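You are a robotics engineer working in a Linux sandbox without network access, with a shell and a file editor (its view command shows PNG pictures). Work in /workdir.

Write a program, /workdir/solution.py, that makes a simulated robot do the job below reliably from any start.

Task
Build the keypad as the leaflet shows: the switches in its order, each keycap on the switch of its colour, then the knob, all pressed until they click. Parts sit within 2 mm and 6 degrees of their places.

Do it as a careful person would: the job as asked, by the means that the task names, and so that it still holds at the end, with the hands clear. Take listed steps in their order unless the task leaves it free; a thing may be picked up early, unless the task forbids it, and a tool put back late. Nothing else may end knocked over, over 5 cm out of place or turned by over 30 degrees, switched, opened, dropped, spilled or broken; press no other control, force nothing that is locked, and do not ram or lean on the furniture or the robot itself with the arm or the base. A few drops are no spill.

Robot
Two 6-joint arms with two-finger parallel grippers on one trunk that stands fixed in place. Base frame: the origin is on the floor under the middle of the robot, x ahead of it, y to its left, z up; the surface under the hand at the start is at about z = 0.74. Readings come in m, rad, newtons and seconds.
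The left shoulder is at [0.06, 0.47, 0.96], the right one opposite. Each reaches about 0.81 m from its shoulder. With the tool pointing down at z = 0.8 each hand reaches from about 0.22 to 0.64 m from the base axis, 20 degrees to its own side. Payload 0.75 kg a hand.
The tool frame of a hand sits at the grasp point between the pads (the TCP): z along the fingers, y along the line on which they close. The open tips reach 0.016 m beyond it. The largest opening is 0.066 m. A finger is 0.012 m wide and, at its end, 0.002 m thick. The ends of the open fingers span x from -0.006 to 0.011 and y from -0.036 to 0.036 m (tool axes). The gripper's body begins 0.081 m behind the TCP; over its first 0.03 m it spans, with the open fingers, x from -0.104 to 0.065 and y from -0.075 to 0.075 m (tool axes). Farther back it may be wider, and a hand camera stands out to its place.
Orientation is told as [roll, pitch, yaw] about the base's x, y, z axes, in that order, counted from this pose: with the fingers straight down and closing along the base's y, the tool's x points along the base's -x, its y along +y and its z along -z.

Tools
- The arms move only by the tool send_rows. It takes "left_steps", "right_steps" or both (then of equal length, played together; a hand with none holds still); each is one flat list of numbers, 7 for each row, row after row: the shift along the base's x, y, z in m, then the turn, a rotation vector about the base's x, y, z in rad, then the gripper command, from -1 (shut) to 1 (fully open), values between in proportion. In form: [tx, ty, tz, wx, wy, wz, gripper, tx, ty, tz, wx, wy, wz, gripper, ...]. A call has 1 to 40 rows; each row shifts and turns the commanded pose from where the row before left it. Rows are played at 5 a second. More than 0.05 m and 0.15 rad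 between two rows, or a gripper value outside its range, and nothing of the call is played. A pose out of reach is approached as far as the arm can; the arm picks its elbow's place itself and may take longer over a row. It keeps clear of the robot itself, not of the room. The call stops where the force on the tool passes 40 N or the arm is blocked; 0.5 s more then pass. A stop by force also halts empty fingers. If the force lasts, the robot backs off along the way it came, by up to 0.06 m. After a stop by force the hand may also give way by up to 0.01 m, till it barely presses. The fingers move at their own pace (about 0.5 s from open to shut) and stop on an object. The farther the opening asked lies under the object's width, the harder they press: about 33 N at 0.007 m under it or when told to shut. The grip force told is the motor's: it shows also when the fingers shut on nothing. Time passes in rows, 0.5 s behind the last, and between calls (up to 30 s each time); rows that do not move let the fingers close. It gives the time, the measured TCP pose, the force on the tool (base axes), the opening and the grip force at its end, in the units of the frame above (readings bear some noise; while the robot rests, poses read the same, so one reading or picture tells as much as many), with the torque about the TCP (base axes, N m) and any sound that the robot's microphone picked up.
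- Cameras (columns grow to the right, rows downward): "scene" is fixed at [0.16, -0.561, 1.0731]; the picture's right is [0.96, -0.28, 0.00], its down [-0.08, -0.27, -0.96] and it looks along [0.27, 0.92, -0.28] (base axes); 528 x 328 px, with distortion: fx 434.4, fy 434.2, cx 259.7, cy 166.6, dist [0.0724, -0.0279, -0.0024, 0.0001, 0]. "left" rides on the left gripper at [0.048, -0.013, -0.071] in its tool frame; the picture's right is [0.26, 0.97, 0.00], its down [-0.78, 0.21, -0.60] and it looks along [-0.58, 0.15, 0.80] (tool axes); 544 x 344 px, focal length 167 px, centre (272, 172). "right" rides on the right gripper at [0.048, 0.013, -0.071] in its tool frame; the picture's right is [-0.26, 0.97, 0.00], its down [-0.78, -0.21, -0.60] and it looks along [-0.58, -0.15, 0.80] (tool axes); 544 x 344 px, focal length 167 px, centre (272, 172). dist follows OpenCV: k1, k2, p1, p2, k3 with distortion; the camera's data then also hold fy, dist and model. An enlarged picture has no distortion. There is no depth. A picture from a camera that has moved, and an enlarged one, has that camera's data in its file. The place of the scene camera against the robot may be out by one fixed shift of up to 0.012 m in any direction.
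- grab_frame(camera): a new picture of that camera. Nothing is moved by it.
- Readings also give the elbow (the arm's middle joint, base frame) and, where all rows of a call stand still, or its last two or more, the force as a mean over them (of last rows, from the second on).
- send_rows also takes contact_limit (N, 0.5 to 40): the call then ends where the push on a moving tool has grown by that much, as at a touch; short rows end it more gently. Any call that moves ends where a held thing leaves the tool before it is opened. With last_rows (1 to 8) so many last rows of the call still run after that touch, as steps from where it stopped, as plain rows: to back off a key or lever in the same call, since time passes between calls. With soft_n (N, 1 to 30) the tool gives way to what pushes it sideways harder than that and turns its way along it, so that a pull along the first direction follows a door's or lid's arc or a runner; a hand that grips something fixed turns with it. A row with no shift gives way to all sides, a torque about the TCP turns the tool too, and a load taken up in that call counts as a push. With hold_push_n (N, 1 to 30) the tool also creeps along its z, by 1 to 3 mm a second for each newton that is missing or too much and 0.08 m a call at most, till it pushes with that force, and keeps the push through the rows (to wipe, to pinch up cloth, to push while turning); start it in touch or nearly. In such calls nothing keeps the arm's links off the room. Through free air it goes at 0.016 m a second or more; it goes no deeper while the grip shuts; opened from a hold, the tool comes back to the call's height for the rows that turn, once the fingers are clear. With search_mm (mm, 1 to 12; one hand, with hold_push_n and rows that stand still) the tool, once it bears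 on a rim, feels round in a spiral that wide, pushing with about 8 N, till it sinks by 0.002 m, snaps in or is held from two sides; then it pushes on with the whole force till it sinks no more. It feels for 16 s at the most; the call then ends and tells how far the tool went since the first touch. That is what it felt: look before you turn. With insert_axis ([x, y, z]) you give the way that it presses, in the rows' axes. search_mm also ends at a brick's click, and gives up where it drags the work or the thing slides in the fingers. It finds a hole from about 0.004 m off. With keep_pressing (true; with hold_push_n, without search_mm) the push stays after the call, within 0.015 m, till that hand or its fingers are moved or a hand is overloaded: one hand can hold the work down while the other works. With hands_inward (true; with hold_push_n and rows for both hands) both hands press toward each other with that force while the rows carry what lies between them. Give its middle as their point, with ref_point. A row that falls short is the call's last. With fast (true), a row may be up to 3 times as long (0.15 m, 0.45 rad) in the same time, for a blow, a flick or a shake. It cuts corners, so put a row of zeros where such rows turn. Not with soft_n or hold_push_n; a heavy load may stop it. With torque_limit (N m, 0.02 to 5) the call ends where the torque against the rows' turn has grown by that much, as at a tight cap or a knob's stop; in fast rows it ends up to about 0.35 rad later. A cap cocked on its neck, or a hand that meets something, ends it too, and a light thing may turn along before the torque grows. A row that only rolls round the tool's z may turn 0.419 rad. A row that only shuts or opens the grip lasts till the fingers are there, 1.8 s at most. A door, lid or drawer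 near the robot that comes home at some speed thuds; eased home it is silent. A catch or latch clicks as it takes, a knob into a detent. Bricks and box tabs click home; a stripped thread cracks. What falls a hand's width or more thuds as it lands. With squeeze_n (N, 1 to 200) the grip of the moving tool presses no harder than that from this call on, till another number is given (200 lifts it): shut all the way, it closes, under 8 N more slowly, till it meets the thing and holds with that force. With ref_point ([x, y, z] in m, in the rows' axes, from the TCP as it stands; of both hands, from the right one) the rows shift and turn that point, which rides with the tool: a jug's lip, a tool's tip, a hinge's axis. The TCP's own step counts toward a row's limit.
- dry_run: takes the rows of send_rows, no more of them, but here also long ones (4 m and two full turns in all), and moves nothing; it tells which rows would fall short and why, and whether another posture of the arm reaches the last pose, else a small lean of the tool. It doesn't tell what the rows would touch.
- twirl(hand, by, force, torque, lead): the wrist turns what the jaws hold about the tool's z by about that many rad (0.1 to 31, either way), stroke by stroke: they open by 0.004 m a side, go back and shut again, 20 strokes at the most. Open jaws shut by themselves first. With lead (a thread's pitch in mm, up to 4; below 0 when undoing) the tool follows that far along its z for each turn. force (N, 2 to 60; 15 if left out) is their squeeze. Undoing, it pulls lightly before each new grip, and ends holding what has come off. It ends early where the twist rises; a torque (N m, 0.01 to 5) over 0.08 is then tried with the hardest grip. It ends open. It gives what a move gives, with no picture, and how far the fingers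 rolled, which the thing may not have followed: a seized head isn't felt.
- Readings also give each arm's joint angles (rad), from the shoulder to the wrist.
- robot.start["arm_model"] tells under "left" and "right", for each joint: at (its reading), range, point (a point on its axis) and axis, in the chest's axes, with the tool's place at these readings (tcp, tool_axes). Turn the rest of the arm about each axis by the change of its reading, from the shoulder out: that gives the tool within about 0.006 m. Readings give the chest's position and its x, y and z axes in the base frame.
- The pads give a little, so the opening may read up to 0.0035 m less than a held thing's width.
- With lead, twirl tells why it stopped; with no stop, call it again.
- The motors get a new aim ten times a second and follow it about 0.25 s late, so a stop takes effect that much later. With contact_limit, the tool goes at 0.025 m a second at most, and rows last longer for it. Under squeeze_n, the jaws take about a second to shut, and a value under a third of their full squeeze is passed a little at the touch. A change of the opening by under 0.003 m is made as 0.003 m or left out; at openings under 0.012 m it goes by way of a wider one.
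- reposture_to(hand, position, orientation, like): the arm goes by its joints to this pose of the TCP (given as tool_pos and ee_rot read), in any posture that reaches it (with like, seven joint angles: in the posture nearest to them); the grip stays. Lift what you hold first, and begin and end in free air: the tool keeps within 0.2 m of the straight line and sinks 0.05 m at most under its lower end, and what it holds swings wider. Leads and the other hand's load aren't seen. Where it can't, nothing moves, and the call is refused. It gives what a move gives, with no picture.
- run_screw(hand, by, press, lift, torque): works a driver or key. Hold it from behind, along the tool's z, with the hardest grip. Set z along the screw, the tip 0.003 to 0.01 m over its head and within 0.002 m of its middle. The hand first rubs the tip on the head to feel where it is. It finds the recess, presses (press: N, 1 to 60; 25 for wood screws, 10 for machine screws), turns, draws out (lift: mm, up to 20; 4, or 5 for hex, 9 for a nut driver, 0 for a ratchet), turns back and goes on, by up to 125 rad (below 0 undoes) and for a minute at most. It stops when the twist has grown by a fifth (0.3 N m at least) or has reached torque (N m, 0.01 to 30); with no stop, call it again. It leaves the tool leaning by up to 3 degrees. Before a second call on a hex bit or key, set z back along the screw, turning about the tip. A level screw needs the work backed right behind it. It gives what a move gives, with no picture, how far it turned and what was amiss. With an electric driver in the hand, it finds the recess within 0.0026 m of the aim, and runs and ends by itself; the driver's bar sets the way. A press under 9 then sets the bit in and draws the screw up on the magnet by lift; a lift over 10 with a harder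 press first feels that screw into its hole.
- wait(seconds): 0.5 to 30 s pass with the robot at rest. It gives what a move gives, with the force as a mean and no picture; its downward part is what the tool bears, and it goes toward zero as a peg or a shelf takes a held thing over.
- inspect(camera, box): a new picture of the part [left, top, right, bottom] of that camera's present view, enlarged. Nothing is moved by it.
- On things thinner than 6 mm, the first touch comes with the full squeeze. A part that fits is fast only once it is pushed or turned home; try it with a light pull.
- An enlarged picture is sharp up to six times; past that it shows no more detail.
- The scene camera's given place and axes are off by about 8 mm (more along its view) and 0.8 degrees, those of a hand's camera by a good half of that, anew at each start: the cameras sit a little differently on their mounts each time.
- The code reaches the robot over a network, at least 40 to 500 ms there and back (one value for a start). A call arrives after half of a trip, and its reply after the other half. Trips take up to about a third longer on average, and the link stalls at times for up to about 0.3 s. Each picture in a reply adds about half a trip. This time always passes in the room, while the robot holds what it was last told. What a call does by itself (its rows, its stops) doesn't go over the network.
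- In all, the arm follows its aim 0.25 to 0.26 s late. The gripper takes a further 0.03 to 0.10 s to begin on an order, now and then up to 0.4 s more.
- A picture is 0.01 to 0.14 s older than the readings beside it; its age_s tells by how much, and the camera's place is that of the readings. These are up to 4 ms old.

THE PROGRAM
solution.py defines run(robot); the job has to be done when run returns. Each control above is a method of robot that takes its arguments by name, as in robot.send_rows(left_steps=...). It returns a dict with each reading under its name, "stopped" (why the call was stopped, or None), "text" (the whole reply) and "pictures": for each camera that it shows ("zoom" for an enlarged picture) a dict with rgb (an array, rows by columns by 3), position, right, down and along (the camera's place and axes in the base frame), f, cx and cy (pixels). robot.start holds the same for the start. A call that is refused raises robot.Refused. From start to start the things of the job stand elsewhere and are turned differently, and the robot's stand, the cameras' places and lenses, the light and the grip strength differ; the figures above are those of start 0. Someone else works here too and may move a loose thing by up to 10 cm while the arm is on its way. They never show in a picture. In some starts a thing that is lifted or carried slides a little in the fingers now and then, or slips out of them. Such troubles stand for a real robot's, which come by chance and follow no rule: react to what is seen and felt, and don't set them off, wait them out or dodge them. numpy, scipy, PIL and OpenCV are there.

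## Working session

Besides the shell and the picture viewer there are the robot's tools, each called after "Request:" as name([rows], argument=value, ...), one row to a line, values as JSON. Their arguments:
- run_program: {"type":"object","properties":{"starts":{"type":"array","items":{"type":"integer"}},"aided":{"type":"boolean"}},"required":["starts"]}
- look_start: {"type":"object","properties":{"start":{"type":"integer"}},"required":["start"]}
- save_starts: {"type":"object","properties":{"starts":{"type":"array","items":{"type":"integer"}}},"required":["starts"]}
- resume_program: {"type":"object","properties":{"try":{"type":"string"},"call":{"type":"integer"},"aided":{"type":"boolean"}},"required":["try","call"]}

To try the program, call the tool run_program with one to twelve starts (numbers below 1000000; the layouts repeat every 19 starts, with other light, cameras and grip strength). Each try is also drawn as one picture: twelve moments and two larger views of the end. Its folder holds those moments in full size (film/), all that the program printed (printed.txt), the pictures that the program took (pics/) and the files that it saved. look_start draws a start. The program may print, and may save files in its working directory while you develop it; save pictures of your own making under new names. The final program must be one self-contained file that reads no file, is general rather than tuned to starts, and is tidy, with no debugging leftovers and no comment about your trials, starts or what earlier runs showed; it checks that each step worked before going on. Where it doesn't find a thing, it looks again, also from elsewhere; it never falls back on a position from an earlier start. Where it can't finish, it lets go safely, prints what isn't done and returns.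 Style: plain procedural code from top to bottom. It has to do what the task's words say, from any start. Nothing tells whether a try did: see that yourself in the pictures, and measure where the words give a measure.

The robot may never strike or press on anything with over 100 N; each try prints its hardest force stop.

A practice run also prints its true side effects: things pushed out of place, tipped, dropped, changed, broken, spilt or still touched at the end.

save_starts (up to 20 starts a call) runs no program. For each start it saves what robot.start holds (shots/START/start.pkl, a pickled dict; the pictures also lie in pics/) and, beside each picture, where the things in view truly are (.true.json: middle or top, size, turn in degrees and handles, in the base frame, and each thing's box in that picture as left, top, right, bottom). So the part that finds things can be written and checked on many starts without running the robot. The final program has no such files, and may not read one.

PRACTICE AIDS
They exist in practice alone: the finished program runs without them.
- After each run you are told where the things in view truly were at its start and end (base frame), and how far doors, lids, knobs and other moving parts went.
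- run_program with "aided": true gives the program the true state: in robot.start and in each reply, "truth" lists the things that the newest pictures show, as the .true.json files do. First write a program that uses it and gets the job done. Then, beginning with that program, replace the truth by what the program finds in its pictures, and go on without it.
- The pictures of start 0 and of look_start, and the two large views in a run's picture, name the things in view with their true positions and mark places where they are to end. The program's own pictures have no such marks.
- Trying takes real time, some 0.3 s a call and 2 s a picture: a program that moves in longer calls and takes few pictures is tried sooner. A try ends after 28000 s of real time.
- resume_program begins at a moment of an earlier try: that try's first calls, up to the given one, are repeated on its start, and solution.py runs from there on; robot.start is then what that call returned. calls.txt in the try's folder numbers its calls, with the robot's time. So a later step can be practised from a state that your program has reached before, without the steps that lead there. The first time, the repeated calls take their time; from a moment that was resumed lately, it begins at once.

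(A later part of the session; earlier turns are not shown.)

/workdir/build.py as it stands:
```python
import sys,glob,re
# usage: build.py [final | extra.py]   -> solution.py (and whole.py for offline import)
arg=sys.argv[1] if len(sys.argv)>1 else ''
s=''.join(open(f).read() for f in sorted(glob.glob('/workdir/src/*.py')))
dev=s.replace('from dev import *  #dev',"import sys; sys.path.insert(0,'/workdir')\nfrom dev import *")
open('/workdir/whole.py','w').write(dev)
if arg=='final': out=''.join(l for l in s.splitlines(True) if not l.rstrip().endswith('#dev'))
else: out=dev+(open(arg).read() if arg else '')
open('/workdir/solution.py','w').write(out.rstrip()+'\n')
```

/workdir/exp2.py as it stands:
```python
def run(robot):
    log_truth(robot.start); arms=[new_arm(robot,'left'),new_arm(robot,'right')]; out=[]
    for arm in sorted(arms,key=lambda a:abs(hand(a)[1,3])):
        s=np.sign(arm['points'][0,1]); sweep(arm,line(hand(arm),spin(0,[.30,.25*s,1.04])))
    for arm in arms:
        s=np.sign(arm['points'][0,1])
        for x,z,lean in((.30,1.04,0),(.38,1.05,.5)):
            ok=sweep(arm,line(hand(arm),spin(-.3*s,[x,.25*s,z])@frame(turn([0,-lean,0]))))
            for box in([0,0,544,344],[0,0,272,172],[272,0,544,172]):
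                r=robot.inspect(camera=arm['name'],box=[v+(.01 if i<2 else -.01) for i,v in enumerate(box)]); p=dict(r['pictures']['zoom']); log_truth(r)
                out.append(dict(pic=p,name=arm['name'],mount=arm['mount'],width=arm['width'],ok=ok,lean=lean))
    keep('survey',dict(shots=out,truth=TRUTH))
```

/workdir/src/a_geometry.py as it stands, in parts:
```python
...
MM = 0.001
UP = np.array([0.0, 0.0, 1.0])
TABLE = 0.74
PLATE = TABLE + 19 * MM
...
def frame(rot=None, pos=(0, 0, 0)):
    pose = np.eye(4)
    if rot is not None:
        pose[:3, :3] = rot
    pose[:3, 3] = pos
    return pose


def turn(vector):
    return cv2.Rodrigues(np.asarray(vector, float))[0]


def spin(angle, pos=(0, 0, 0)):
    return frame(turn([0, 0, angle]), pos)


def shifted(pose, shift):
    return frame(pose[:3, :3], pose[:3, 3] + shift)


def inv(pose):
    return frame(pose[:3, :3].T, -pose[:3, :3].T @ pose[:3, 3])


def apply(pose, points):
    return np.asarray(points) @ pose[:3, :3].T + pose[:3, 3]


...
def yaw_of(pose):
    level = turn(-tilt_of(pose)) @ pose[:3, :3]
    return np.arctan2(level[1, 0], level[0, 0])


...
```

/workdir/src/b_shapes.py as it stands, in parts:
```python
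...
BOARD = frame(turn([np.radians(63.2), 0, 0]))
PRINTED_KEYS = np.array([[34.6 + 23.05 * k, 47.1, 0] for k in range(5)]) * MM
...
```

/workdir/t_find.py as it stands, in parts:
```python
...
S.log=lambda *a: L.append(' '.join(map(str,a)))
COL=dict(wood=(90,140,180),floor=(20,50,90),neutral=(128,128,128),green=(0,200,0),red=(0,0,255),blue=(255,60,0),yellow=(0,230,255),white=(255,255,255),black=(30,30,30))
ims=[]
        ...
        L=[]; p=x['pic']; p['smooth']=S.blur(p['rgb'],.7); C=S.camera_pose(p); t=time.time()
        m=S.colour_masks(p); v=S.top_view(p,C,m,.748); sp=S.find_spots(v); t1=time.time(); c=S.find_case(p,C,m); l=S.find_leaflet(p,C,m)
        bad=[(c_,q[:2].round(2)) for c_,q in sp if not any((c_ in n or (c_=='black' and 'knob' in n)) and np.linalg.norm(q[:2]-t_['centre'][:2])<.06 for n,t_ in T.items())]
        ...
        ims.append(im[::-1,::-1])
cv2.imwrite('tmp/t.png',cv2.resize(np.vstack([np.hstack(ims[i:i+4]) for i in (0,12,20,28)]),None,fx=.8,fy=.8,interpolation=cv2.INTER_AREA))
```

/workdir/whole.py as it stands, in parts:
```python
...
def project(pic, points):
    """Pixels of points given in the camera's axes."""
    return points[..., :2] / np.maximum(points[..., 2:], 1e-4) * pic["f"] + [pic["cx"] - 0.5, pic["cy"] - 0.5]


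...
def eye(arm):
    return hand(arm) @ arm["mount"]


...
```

View /workdir/tmp/t.png

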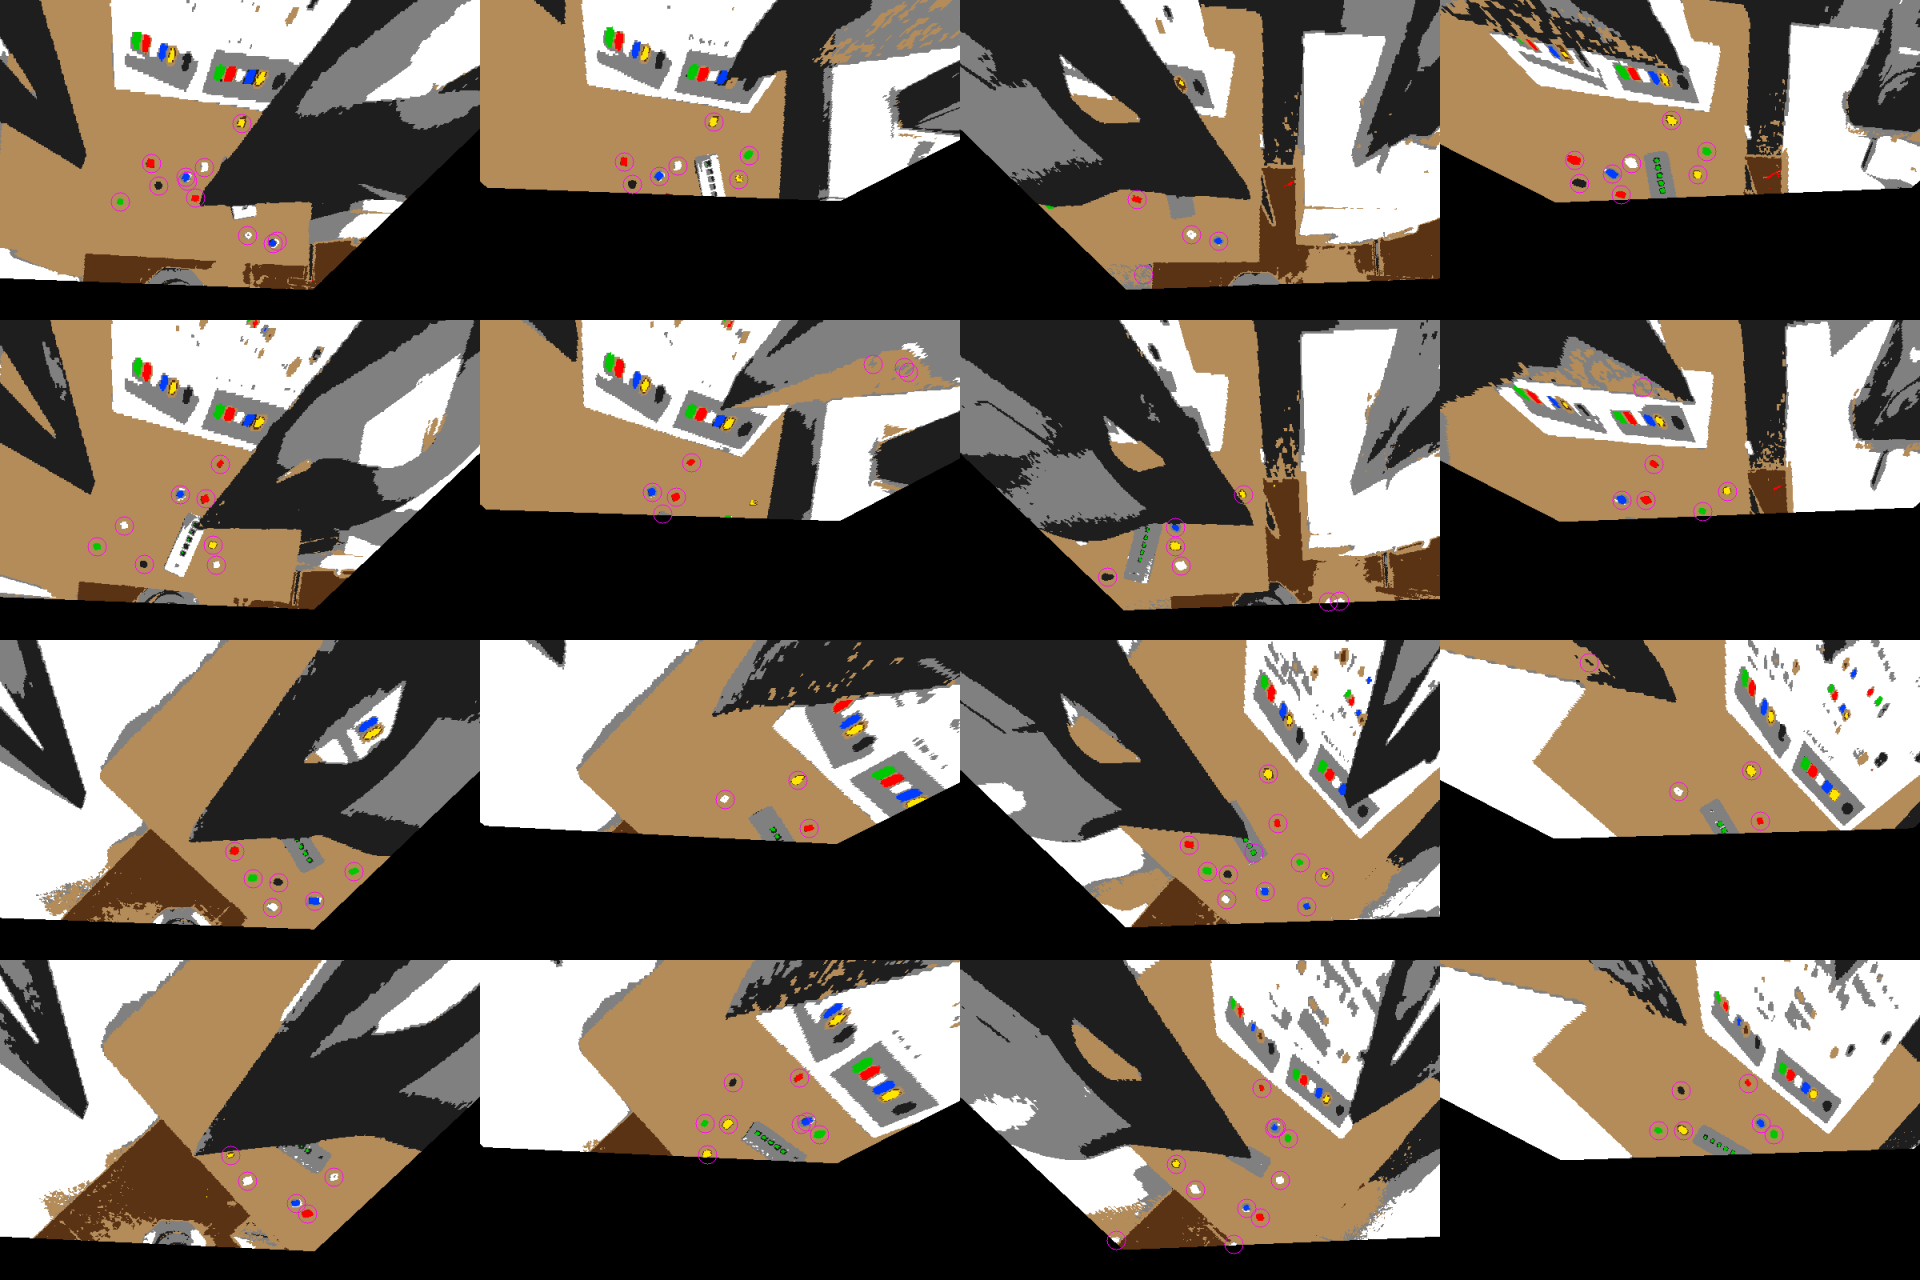

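```bash
cd /workdir && cat > src/f_find.py <<'EOF'


# ---------------------------------------------------------------- finding things by their colours

CELL = 2 * MM
GRID = np.stack(np.mgrid[0.1:0.9:CELL, -0.6:0.6:CELL], axis=-1)
WOOD = (0.17, 0.34)
HUES = {"wood": (0, 0), "floor": (0.2, 0.06), "dark floor": (0.33, 0.45), "neutral": (-0.13, -0.25),
        "green": (-0.7, 0.15), "red": (0.65, -0.15), "blue": (-0.55, -0.7), "yellow": (0.02, 0.65)}
VIVID = ("green", "red", "blue", "yellow")


def blur(image, cells):
    return cv2.GaussianBlur(image.astype(np.float32), (0, 0), cells)


def grown(mask, cells):
    disc = cv2.getStructuringElement(cv2.MORPH_ELLIPSE, (2 * cells + 1, 2 * cells + 1))
    return cv2.dilate(mask.astype(np.uint8), disc) > 0


def cell_of(point):
    return tuple(np.clip((point[:2] - GRID[0, 0]) / CELL, 0, np.array(GRID.shape[:2]) - 1).round().astype(int))


def colour_masks(pic):
    """Sorts the pixels by colour. Hues are log ratios of red, green and blue, counted from the table's wood."""
    logs = np.log(pic["smooth"] + 8)
    hue, light = logs[..., :2] - logs[..., 1:], logs.mean(axis=2)
    wood = np.linalg.norm(hue - WOOD, axis=2) < 0.1
    hue -= np.median(hue[wood], axis=0) if wood.mean() > 0.03 else WOOD
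    light -= np.median(light[wood] if wood.mean() > 0.03 else light)
    nearest = np.argmin([np.linalg.norm(hue - centre, axis=2) for centre in HUES.values()], axis=0)
    masks = {name: nearest == index for index, name in enumerate(HUES)}
    masks["wood"] &= light > -0.7
    light -= blur(light * masks["wood"], 20) / blur(masks["wood"] + 0.01, 20)
    masks["white"] = masks["neutral"] & (light > 0.12)
    masks["black"] = masks["neutral"] & (light < -0.55)
    masks["grey"] = masks["neutral"] & ~masks["white"] & ~masks["black"]
    masks["pale"] = masks["grey"] | masks["white"]
    masks["vivid"] = np.any([masks[name] for name in VIVID], axis=0)
    masks["shown"] = np.ones_like(wood)
    return masks


def top_view(pic, camera, masks, height):
    """The masks laid on a level plane."""
    points = apply(inv(camera), np.dstack([GRID, np.full(GRID.shape[:2], height)]))
    pixels = project(pic, points).clip(-9, 9999).astype(np.float32)
    return {name: cv2.remap(mask.astype(np.uint8), pixels, None, cv2.INTER_NEAREST) > 0 for name, mask in masks.items()}


def find_spots(view):
    """Patches of a part's size that lie on the wood, as (colour, place) pairs."""
    spots = []
    for hue in VIVID + ("neutral",):
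        patches = view[hue] & ~grown(view["blue"], 2) if hue == "neutral" else view[hue]
        patches = grown(~grown(~patches, 1), 1)
        count, labels, stats, _ = cv2.connectedComponentsWithStats(grown(patches, 1).astype(np.uint8))
        for label in np.flatnonzero(stats[:, 2:4].max(axis=1) < 30):
            patch = (labels == label) & patches
            ring = grown(patch, 5) & ~grown(patch, 2)
            colour = hue if hue in VIVID else max(("white", "black"), key=lambda name: view[name][patch].sum())
            if (20 < patch.sum() < 330 and view["shown"][grown(patch, 2)].all() and view["wood"][ring].mean() > 0.5
                    and view[colour][patch].mean() > 0.15):
                spots.append((colour, np.append(GRID[patch].mean(axis=0), TABLE)))
    return spots


def find_pattern(view, groups, yaws):
    """The pose at which groups of marks (mm) lie best on their colours, after the product of the shares that do."""
    maps = {colour: blur(view[colour], 1.5) for colour, _ in groups}
    best = (0, np.eye(4))
    for yaw in yaws:
        score = 1
        for colour, marks in groups:
            kernel = np.zeros((101, 101), np.float32)
            cells = (np.array(marks) @ turn([0, 0, yaw])[:2, :2].T * MM / CELL).round().astype(int) + 50
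            kernel[tuple(cells.T)] = 1 / len(marks)
            score = score * cv2.filter2D(maps[colour], -1, kernel, borderType=cv2.BORDER_CONSTANT)
        if score.max() > best[0]:
            best = (float(score.max()), spin(yaw, [*GRID.reshape(-1, 2)[score.argmax()], TABLE]))
    return best


def find_case(pic, camera, masks):
    """Finds the case as a pale bar on the wood; which end is which stays open."""
    along = range(-70, 71, 14)
    groups = [("pale", [(x, y) for x in along for y in (-23, -16, 16, 23)]),
              ("wood", [(x, y) for x in along for y in (32, 40)]),
              ("wood", [(x, y) for x in along for y in (-32, -40)]),
              ("wood", [(x, y) for x in (-92, -82, 82, 92) for y in (-16, 0, 16)])]
    score, pose = find_pattern(top_view(pic, camera, masks, TABLE + 0.012), groups, np.radians(range(0, 180, 4)))
    log("  find_case", round(score, 2), pose[:2, 3] * 1000, round(np.degrees(yaw_of(pose))))  #dev
    return score, shifted(pose, (PLATE - TABLE) * UP)


def find_leaflet(pic, camera, masks):
    """Finds the leaflet by the row of keys in its view from above."""
    middle = apply(BOARD, PRINTED_KEYS[2])
    groups = [("vivid", [(23 * k + x, 0) for k in range(-2, 3) for x in (-5, 5)]),
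              ("black", [(83, 0), (93, 0)]),
              ("grey", [(x, 20) for x in range(-46, 93, 23)] + [(-66, 0), (66, 0)]),
              ("grey", [(x, -21) for x in range(-46, 93, 23)])]
    score, pose = find_pattern(top_view(pic, camera, masks, TABLE + middle[2]), groups, np.radians(range(-180, 1, 4)))
    log("  find_leaflet", round(score, 2), pose[:2, 3] * 1000, round(np.degrees(yaw_of(pose))))  #dev
    return score, pose @ frame(None, middle * [-1, -1, 0])
EOF
python3 build.py exp2.py; sed -i "s/COL=dict(wood=(90,140,180),/COL=dict(shown=(120,0,120),wood=(90,140,180),/" t_find.py; python3 t_find.py | sed 's/array//g;s/np.float64//g' | cut -c1-200
```

```text
start100/ [0.45, 0.027] -167.0 -97.0
   0 9 bad []   find_case 0.13 [324. -42.] 68   find_leaflet 0.46 [668.  20.] -96 0.11 3.33
   3 7 bad []   find_case 0.2 [480.  42.] 104   find_leaflet 0.26 [670.  42.] -104 0.09 3.07
   6 4 bad [('green', ([0.38, 0.37]))]   find_case 0.19 [362.  84.] 108   find_leaflet 0.02 [696.  28.] -168 0.07 3.16
   9 8 bad []   find_case 0.28 [484.  50.] 8   find_leaflet 0.55 [668.  54.] -100 0.11 3.56
start101/ [0.365, 0.163] -172.0 -96.0
   0 8 bad []   find_case 0.46 [390. 200.] 8   find_leaflet 0.6 [582. 140.] -100 0.12 3.55
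   3 3 bad []   find_case 0.12 [456. 162.] 104   find_leaflet 0.65 [580. 134.] -100 0.13 3.81
   6 7 bad []   find_case 0.28 [310. 118.] 8   find_leaflet 0.03 [350.  96.] 0 0.11 3.5
   9 3 bad [('black', ([0.41, 0.24]))]   find_case 0.12 [536. -62.] 80   find_leaflet 0.49 [554.  84.] -96 0.09 3.14
start102/ [0.456, 0.06] -113.0 -81.0
   0 9 bad []   find_case 0.13 [498. 158.] 72   find_leaflet 0.41 [670.  22.] -80 0.1 3.19
   3 3 bad []   find_case 0.3 [468.  60.] 72   find_leaflet 0.24 [668.  14.] -80 0.09 3.04
   6 8 bad []   find_case 0.13 [658. -58.] 100   find_leaflet 0.22 [660.  40.] -88 0.09 3.07
   9 3 bad []   find_case 0.44 [456.  72.] 72   find_leaflet 0.55 [654.  36.] -80 0.1 3.03
start103/ [0.338, 0.14] 163.0 -99.0
   0 8 bad []   find_case 0.2 [284. 128.] 76   find_leaflet 0.37 [620.  24.] -104 0.09 3.18
   3 4 bad []   find_case 0.1 [540. -42.] 24   find_leaflet 0.52 [622.  48.] -108 0.1 3.2
   6 5 bad []   find_case 0.26 [270. 108.] 84   find_leaflet 0.13 [312. 108.] -16 0.09 3.02
   9 5 bad []   find_case 0.13 [570. -36.] 160   find_leaflet 0.59 [618.  66.] -96 0.1 3.23
start104/ [0.455, 0.181] -175.0 -96.0
   0 9 bad []   find_case 0.37 [444. 180.] 8   find_leaflet 0.61 [610. 116.] -96 0.11 3.25
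   3 2 bad []   find_case 0.18 [498. 236.] 88   find_leaflet 0.65 [610. 124.] -96 0.11 3.2
   6 6 bad [('blue', ([0.34, 0.2 ])), ('blue', ([0.4 , 0.34]))]   find_case 0.13 [370. 216.] 48   find_leaflet 0.04 [682. 342.] -128 0.09 3.07
   9 3 bad [('yellow', ([0.55, 0.35]))]   find_case 0.21 [530. 220.] 92   find_leaflet 0.45 [640. 154.] -100 0.09 3.01
start108/ [0.402, -0.124] 28.0 -139.0
   0 6 bad []   find_case 0.22 [ 322. -136.] 132   find_leaflet 0.09 [ 622. -272.] -56 0.09 3.0
   3 3 bad []   find_case 0.2 [ 466. -146.] 116   find_leaflet 0.14 [ 656. -234.] -120 0.1 3.19
   6 10 bad [('yellow', ([ 0.86, -0.36]))]   find_case 0.25 [ 362. -142.] 32   find_leaflet 0.35 [ 516. -334.] -140 0.11 3.26
   9 3 bad []   find_case 0.24 [488. -62.] 48   find_leaflet 0.72 [ 526. -344.] -136 0.1 3.33
start109/ [0.421, 0.156] 118.0 -91.0
   0 10 bad []   find_case 0.45 [424. 166.] 116   find_leaflet 0.57 [528. 170.] -96 0.1 3.06
   3 1 bad []   find_case 0.1 [490.  52.] 60   find_leaflet 0.64 [530. 176.] -96 0.09 3.19
   6 7 bad []   find_case 0.19 [354. 188.] 44   find_leaflet 0.02 [382. 194.] -72 0.11 3.26
   9 0 bad []   find_case 0.19 [442. 122.] 92   find_leaflet 0.51 [520. 178.] -88 0.09 3.2
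start112/ [0.432, -0.124] -122.0 -132.0
   0 5 bad []   find_case 0.19 [ 356. -162.] 148   find_leaflet 0.01 [ 332. -112.] -8 0.1 3.23
   3 6 bad []   find_case 0.2 [460. -74.] 72   find_leaflet 0.27 [ 566. -320.] -132 0.11 3.17
   6 6 bad []   find_case 0.25 [ 434. -160.] 164   find_leaflet 0.55 [ 556. -276.] -132 0.11 3.13
   9 6 bad []   find_case 0.2 [454. -68.] 88   find_leaflet 0.63 [ 570. -294.] -132 0.12 3.42
```

View /workdir/tmp/t.png

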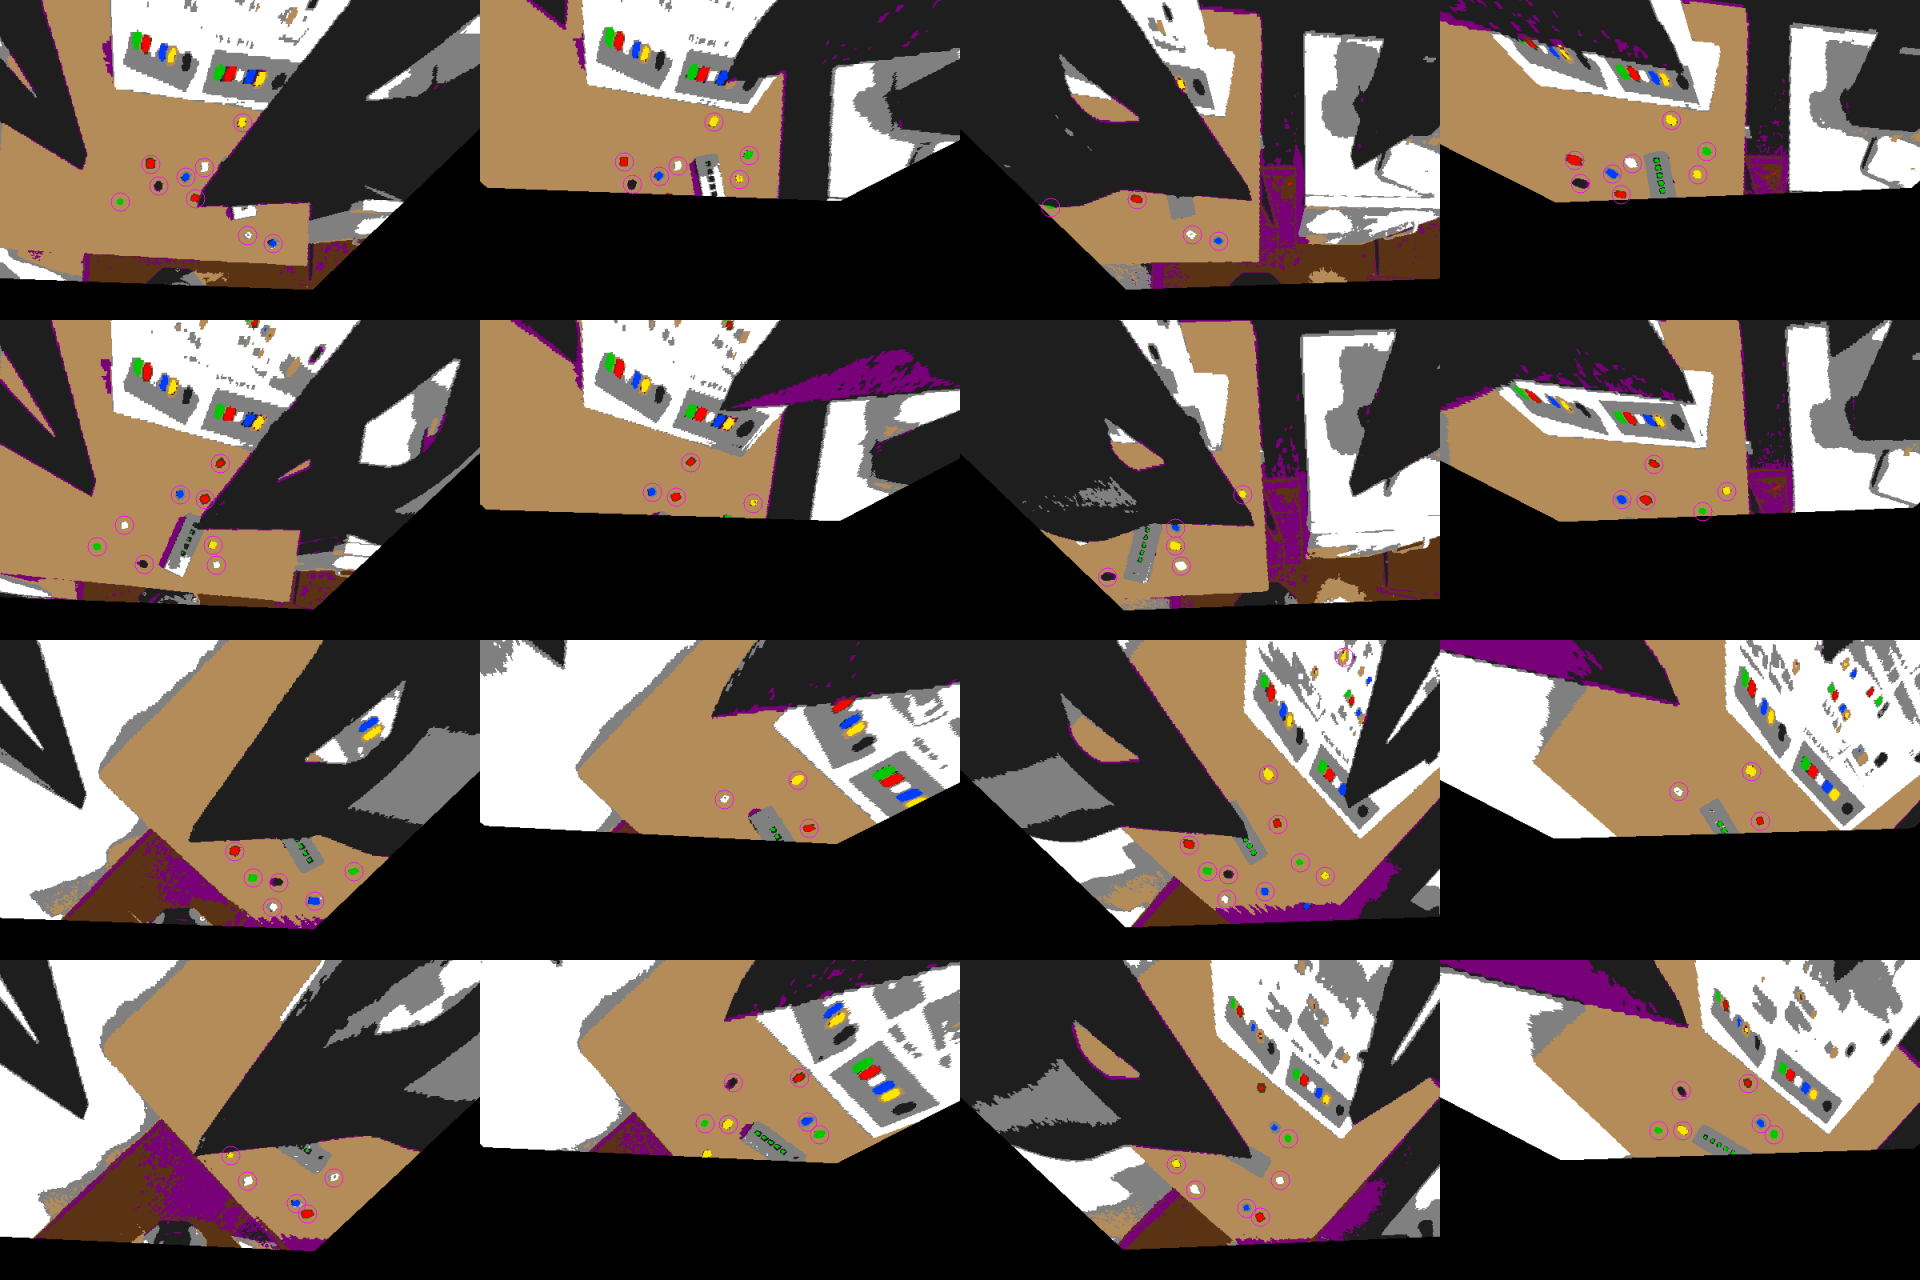

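```bash
cd /workdir && python3 - <<'EOF'
p='/workdir/src/f_find.py'; s=open(p).read()
s=s.replace('light > -0.7','light > -1').replace('(-23, -16, 16, 23)','(-19, -13, 13, 19)').replace('(32, 40)','(36, 42)').replace('(-32, -40)','(-36, -42)').replace('(-92, -82, 82, 92)','(-94, -87, 87, 94)')
open(p,'w').write(s)
EOF
python3 build.py exp2.py; sed -i "s/for i in (0,12,20,28)/for i in (4,8,24)/; s/; l=S.find_leaflet(p,C,m)//" t_find.py; python3 t_find.py | sed 's/array//g;s/np.float64//g' | cut -c1-200
```

```text
start100/ [0.45, 0.027] -167.0 -97.0
   0 9 bad []   find_case 0.13 [322. -42.] 44 0.11 1.58
   3 7 bad []   find_case 0.29 [492.  38.] 24 0.09 1.6
   6 4 bad [('green', ([0.38, 0.37]))]   find_case 0.23 [362.  82.] 108 0.08 1.59
   9 8 bad []   find_case 0.34 [482.  50.] 8 0.1 1.62
start101/ [0.365, 0.163] -172.0 -96.0
   0 8 bad []   find_case 0.96 [390. 198.] 4 0.11 1.63
   3 3 bad []   find_case 0.16 [458. 150.] 104 0.09 1.45
   6 7 bad []   find_case 0.33 [306. 118.] 8 0.08 1.49
   9 3 bad [('black', ([0.41, 0.24]))]   find_case 0.14 [542. -48.] 96 0.08 1.55
start102/ [0.456, 0.06] -113.0 -81.0
   0 9 bad []   find_case 0.15 [514. 146.] 56 0.1 1.59
   3 3 bad []   find_case 0.57 [462.  36.] 72 0.09 1.62
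   6 8 bad []   find_case 0.15 [664. -64.] 112 0.09 1.61
   9 3 bad []   find_case 0.65 [456.  68.] 72 0.09 1.52
start103/ [0.338, 0.14] 163.0 -99.0
   0 8 bad []   find_case 0.55 [334. 142.] 156 0.09 1.5
   3 4 bad []   find_case 0.18 [622. -70.] 140 0.09 1.51
   6 5 bad []   find_case 0.36 [302. 142.] 168 0.1 1.61
   9 5 bad []   find_case 0.14 [596. -56.] 80 0.09 1.59
start104/ [0.455, 0.181] -175.0 -96.0
   0 9 bad []   find_case 0.89 [446. 178.] 4 0.1 1.62
   3 2 bad []   find_case 0.25 [482. 188.] 4 0.11 1.7
   6 6 bad [('blue', ([0.34, 0.2 ])), ('blue', ([0.4 , 0.34]))]   find_case 0.16 [370. 214.] 48 0.1 1.55
   9 3 bad [('yellow', ([0.55, 0.35]))]   find_case 0.24 [538. 286.] 72 0.07 1.59
start108/ [0.402, -0.124] 28.0 -139.0
   0 6 bad []   find_case 0.24 [ 324. -134.] 132 0.09 1.59
   3 3 bad []   find_case 0.24 [ 474. -146.] 128 0.09 1.58
   6 10 bad [('yellow', ([ 0.86, -0.36]))]   find_case 0.3 [ 414. -112.] 24 0.11 1.51
   9 3 bad []   find_case 0.28 [488. -62.] 48 0.09 1.5
start109/ [0.421, 0.156] 118.0 -91.0
   0 10 bad []   find_case 0.61 [422. 168.] 116 0.09 1.52
   3 1 bad []   find_case 0.12 [494.  48.] 64 0.09 1.73
   6 10 bad [('black', ([0.9 , 0.12])), ('black', ([0.89, 0.14])), ('black', ([0.9, 0. ]))]   find_case 0.23 [352. 188.] 44 0.11 1.69
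   9 0 bad []   find_case 0.22 [442. 120.] 92 0.09 1.68
start112/ [0.432, -0.124] -122.0 -132.0
   0 5 bad []   find_case 0.22 [ 356. -164.] 148 0.09 1.64
   3 6 bad []   find_case 0.27 [ 436. -130.] 64 0.1 1.63
   6 6 bad []   find_case 0.3 [ 388. -150.] 68 0.1 1.55
   9 6 bad []   find_case 0.24 [454. -68.] 88 0.09 1.62
```

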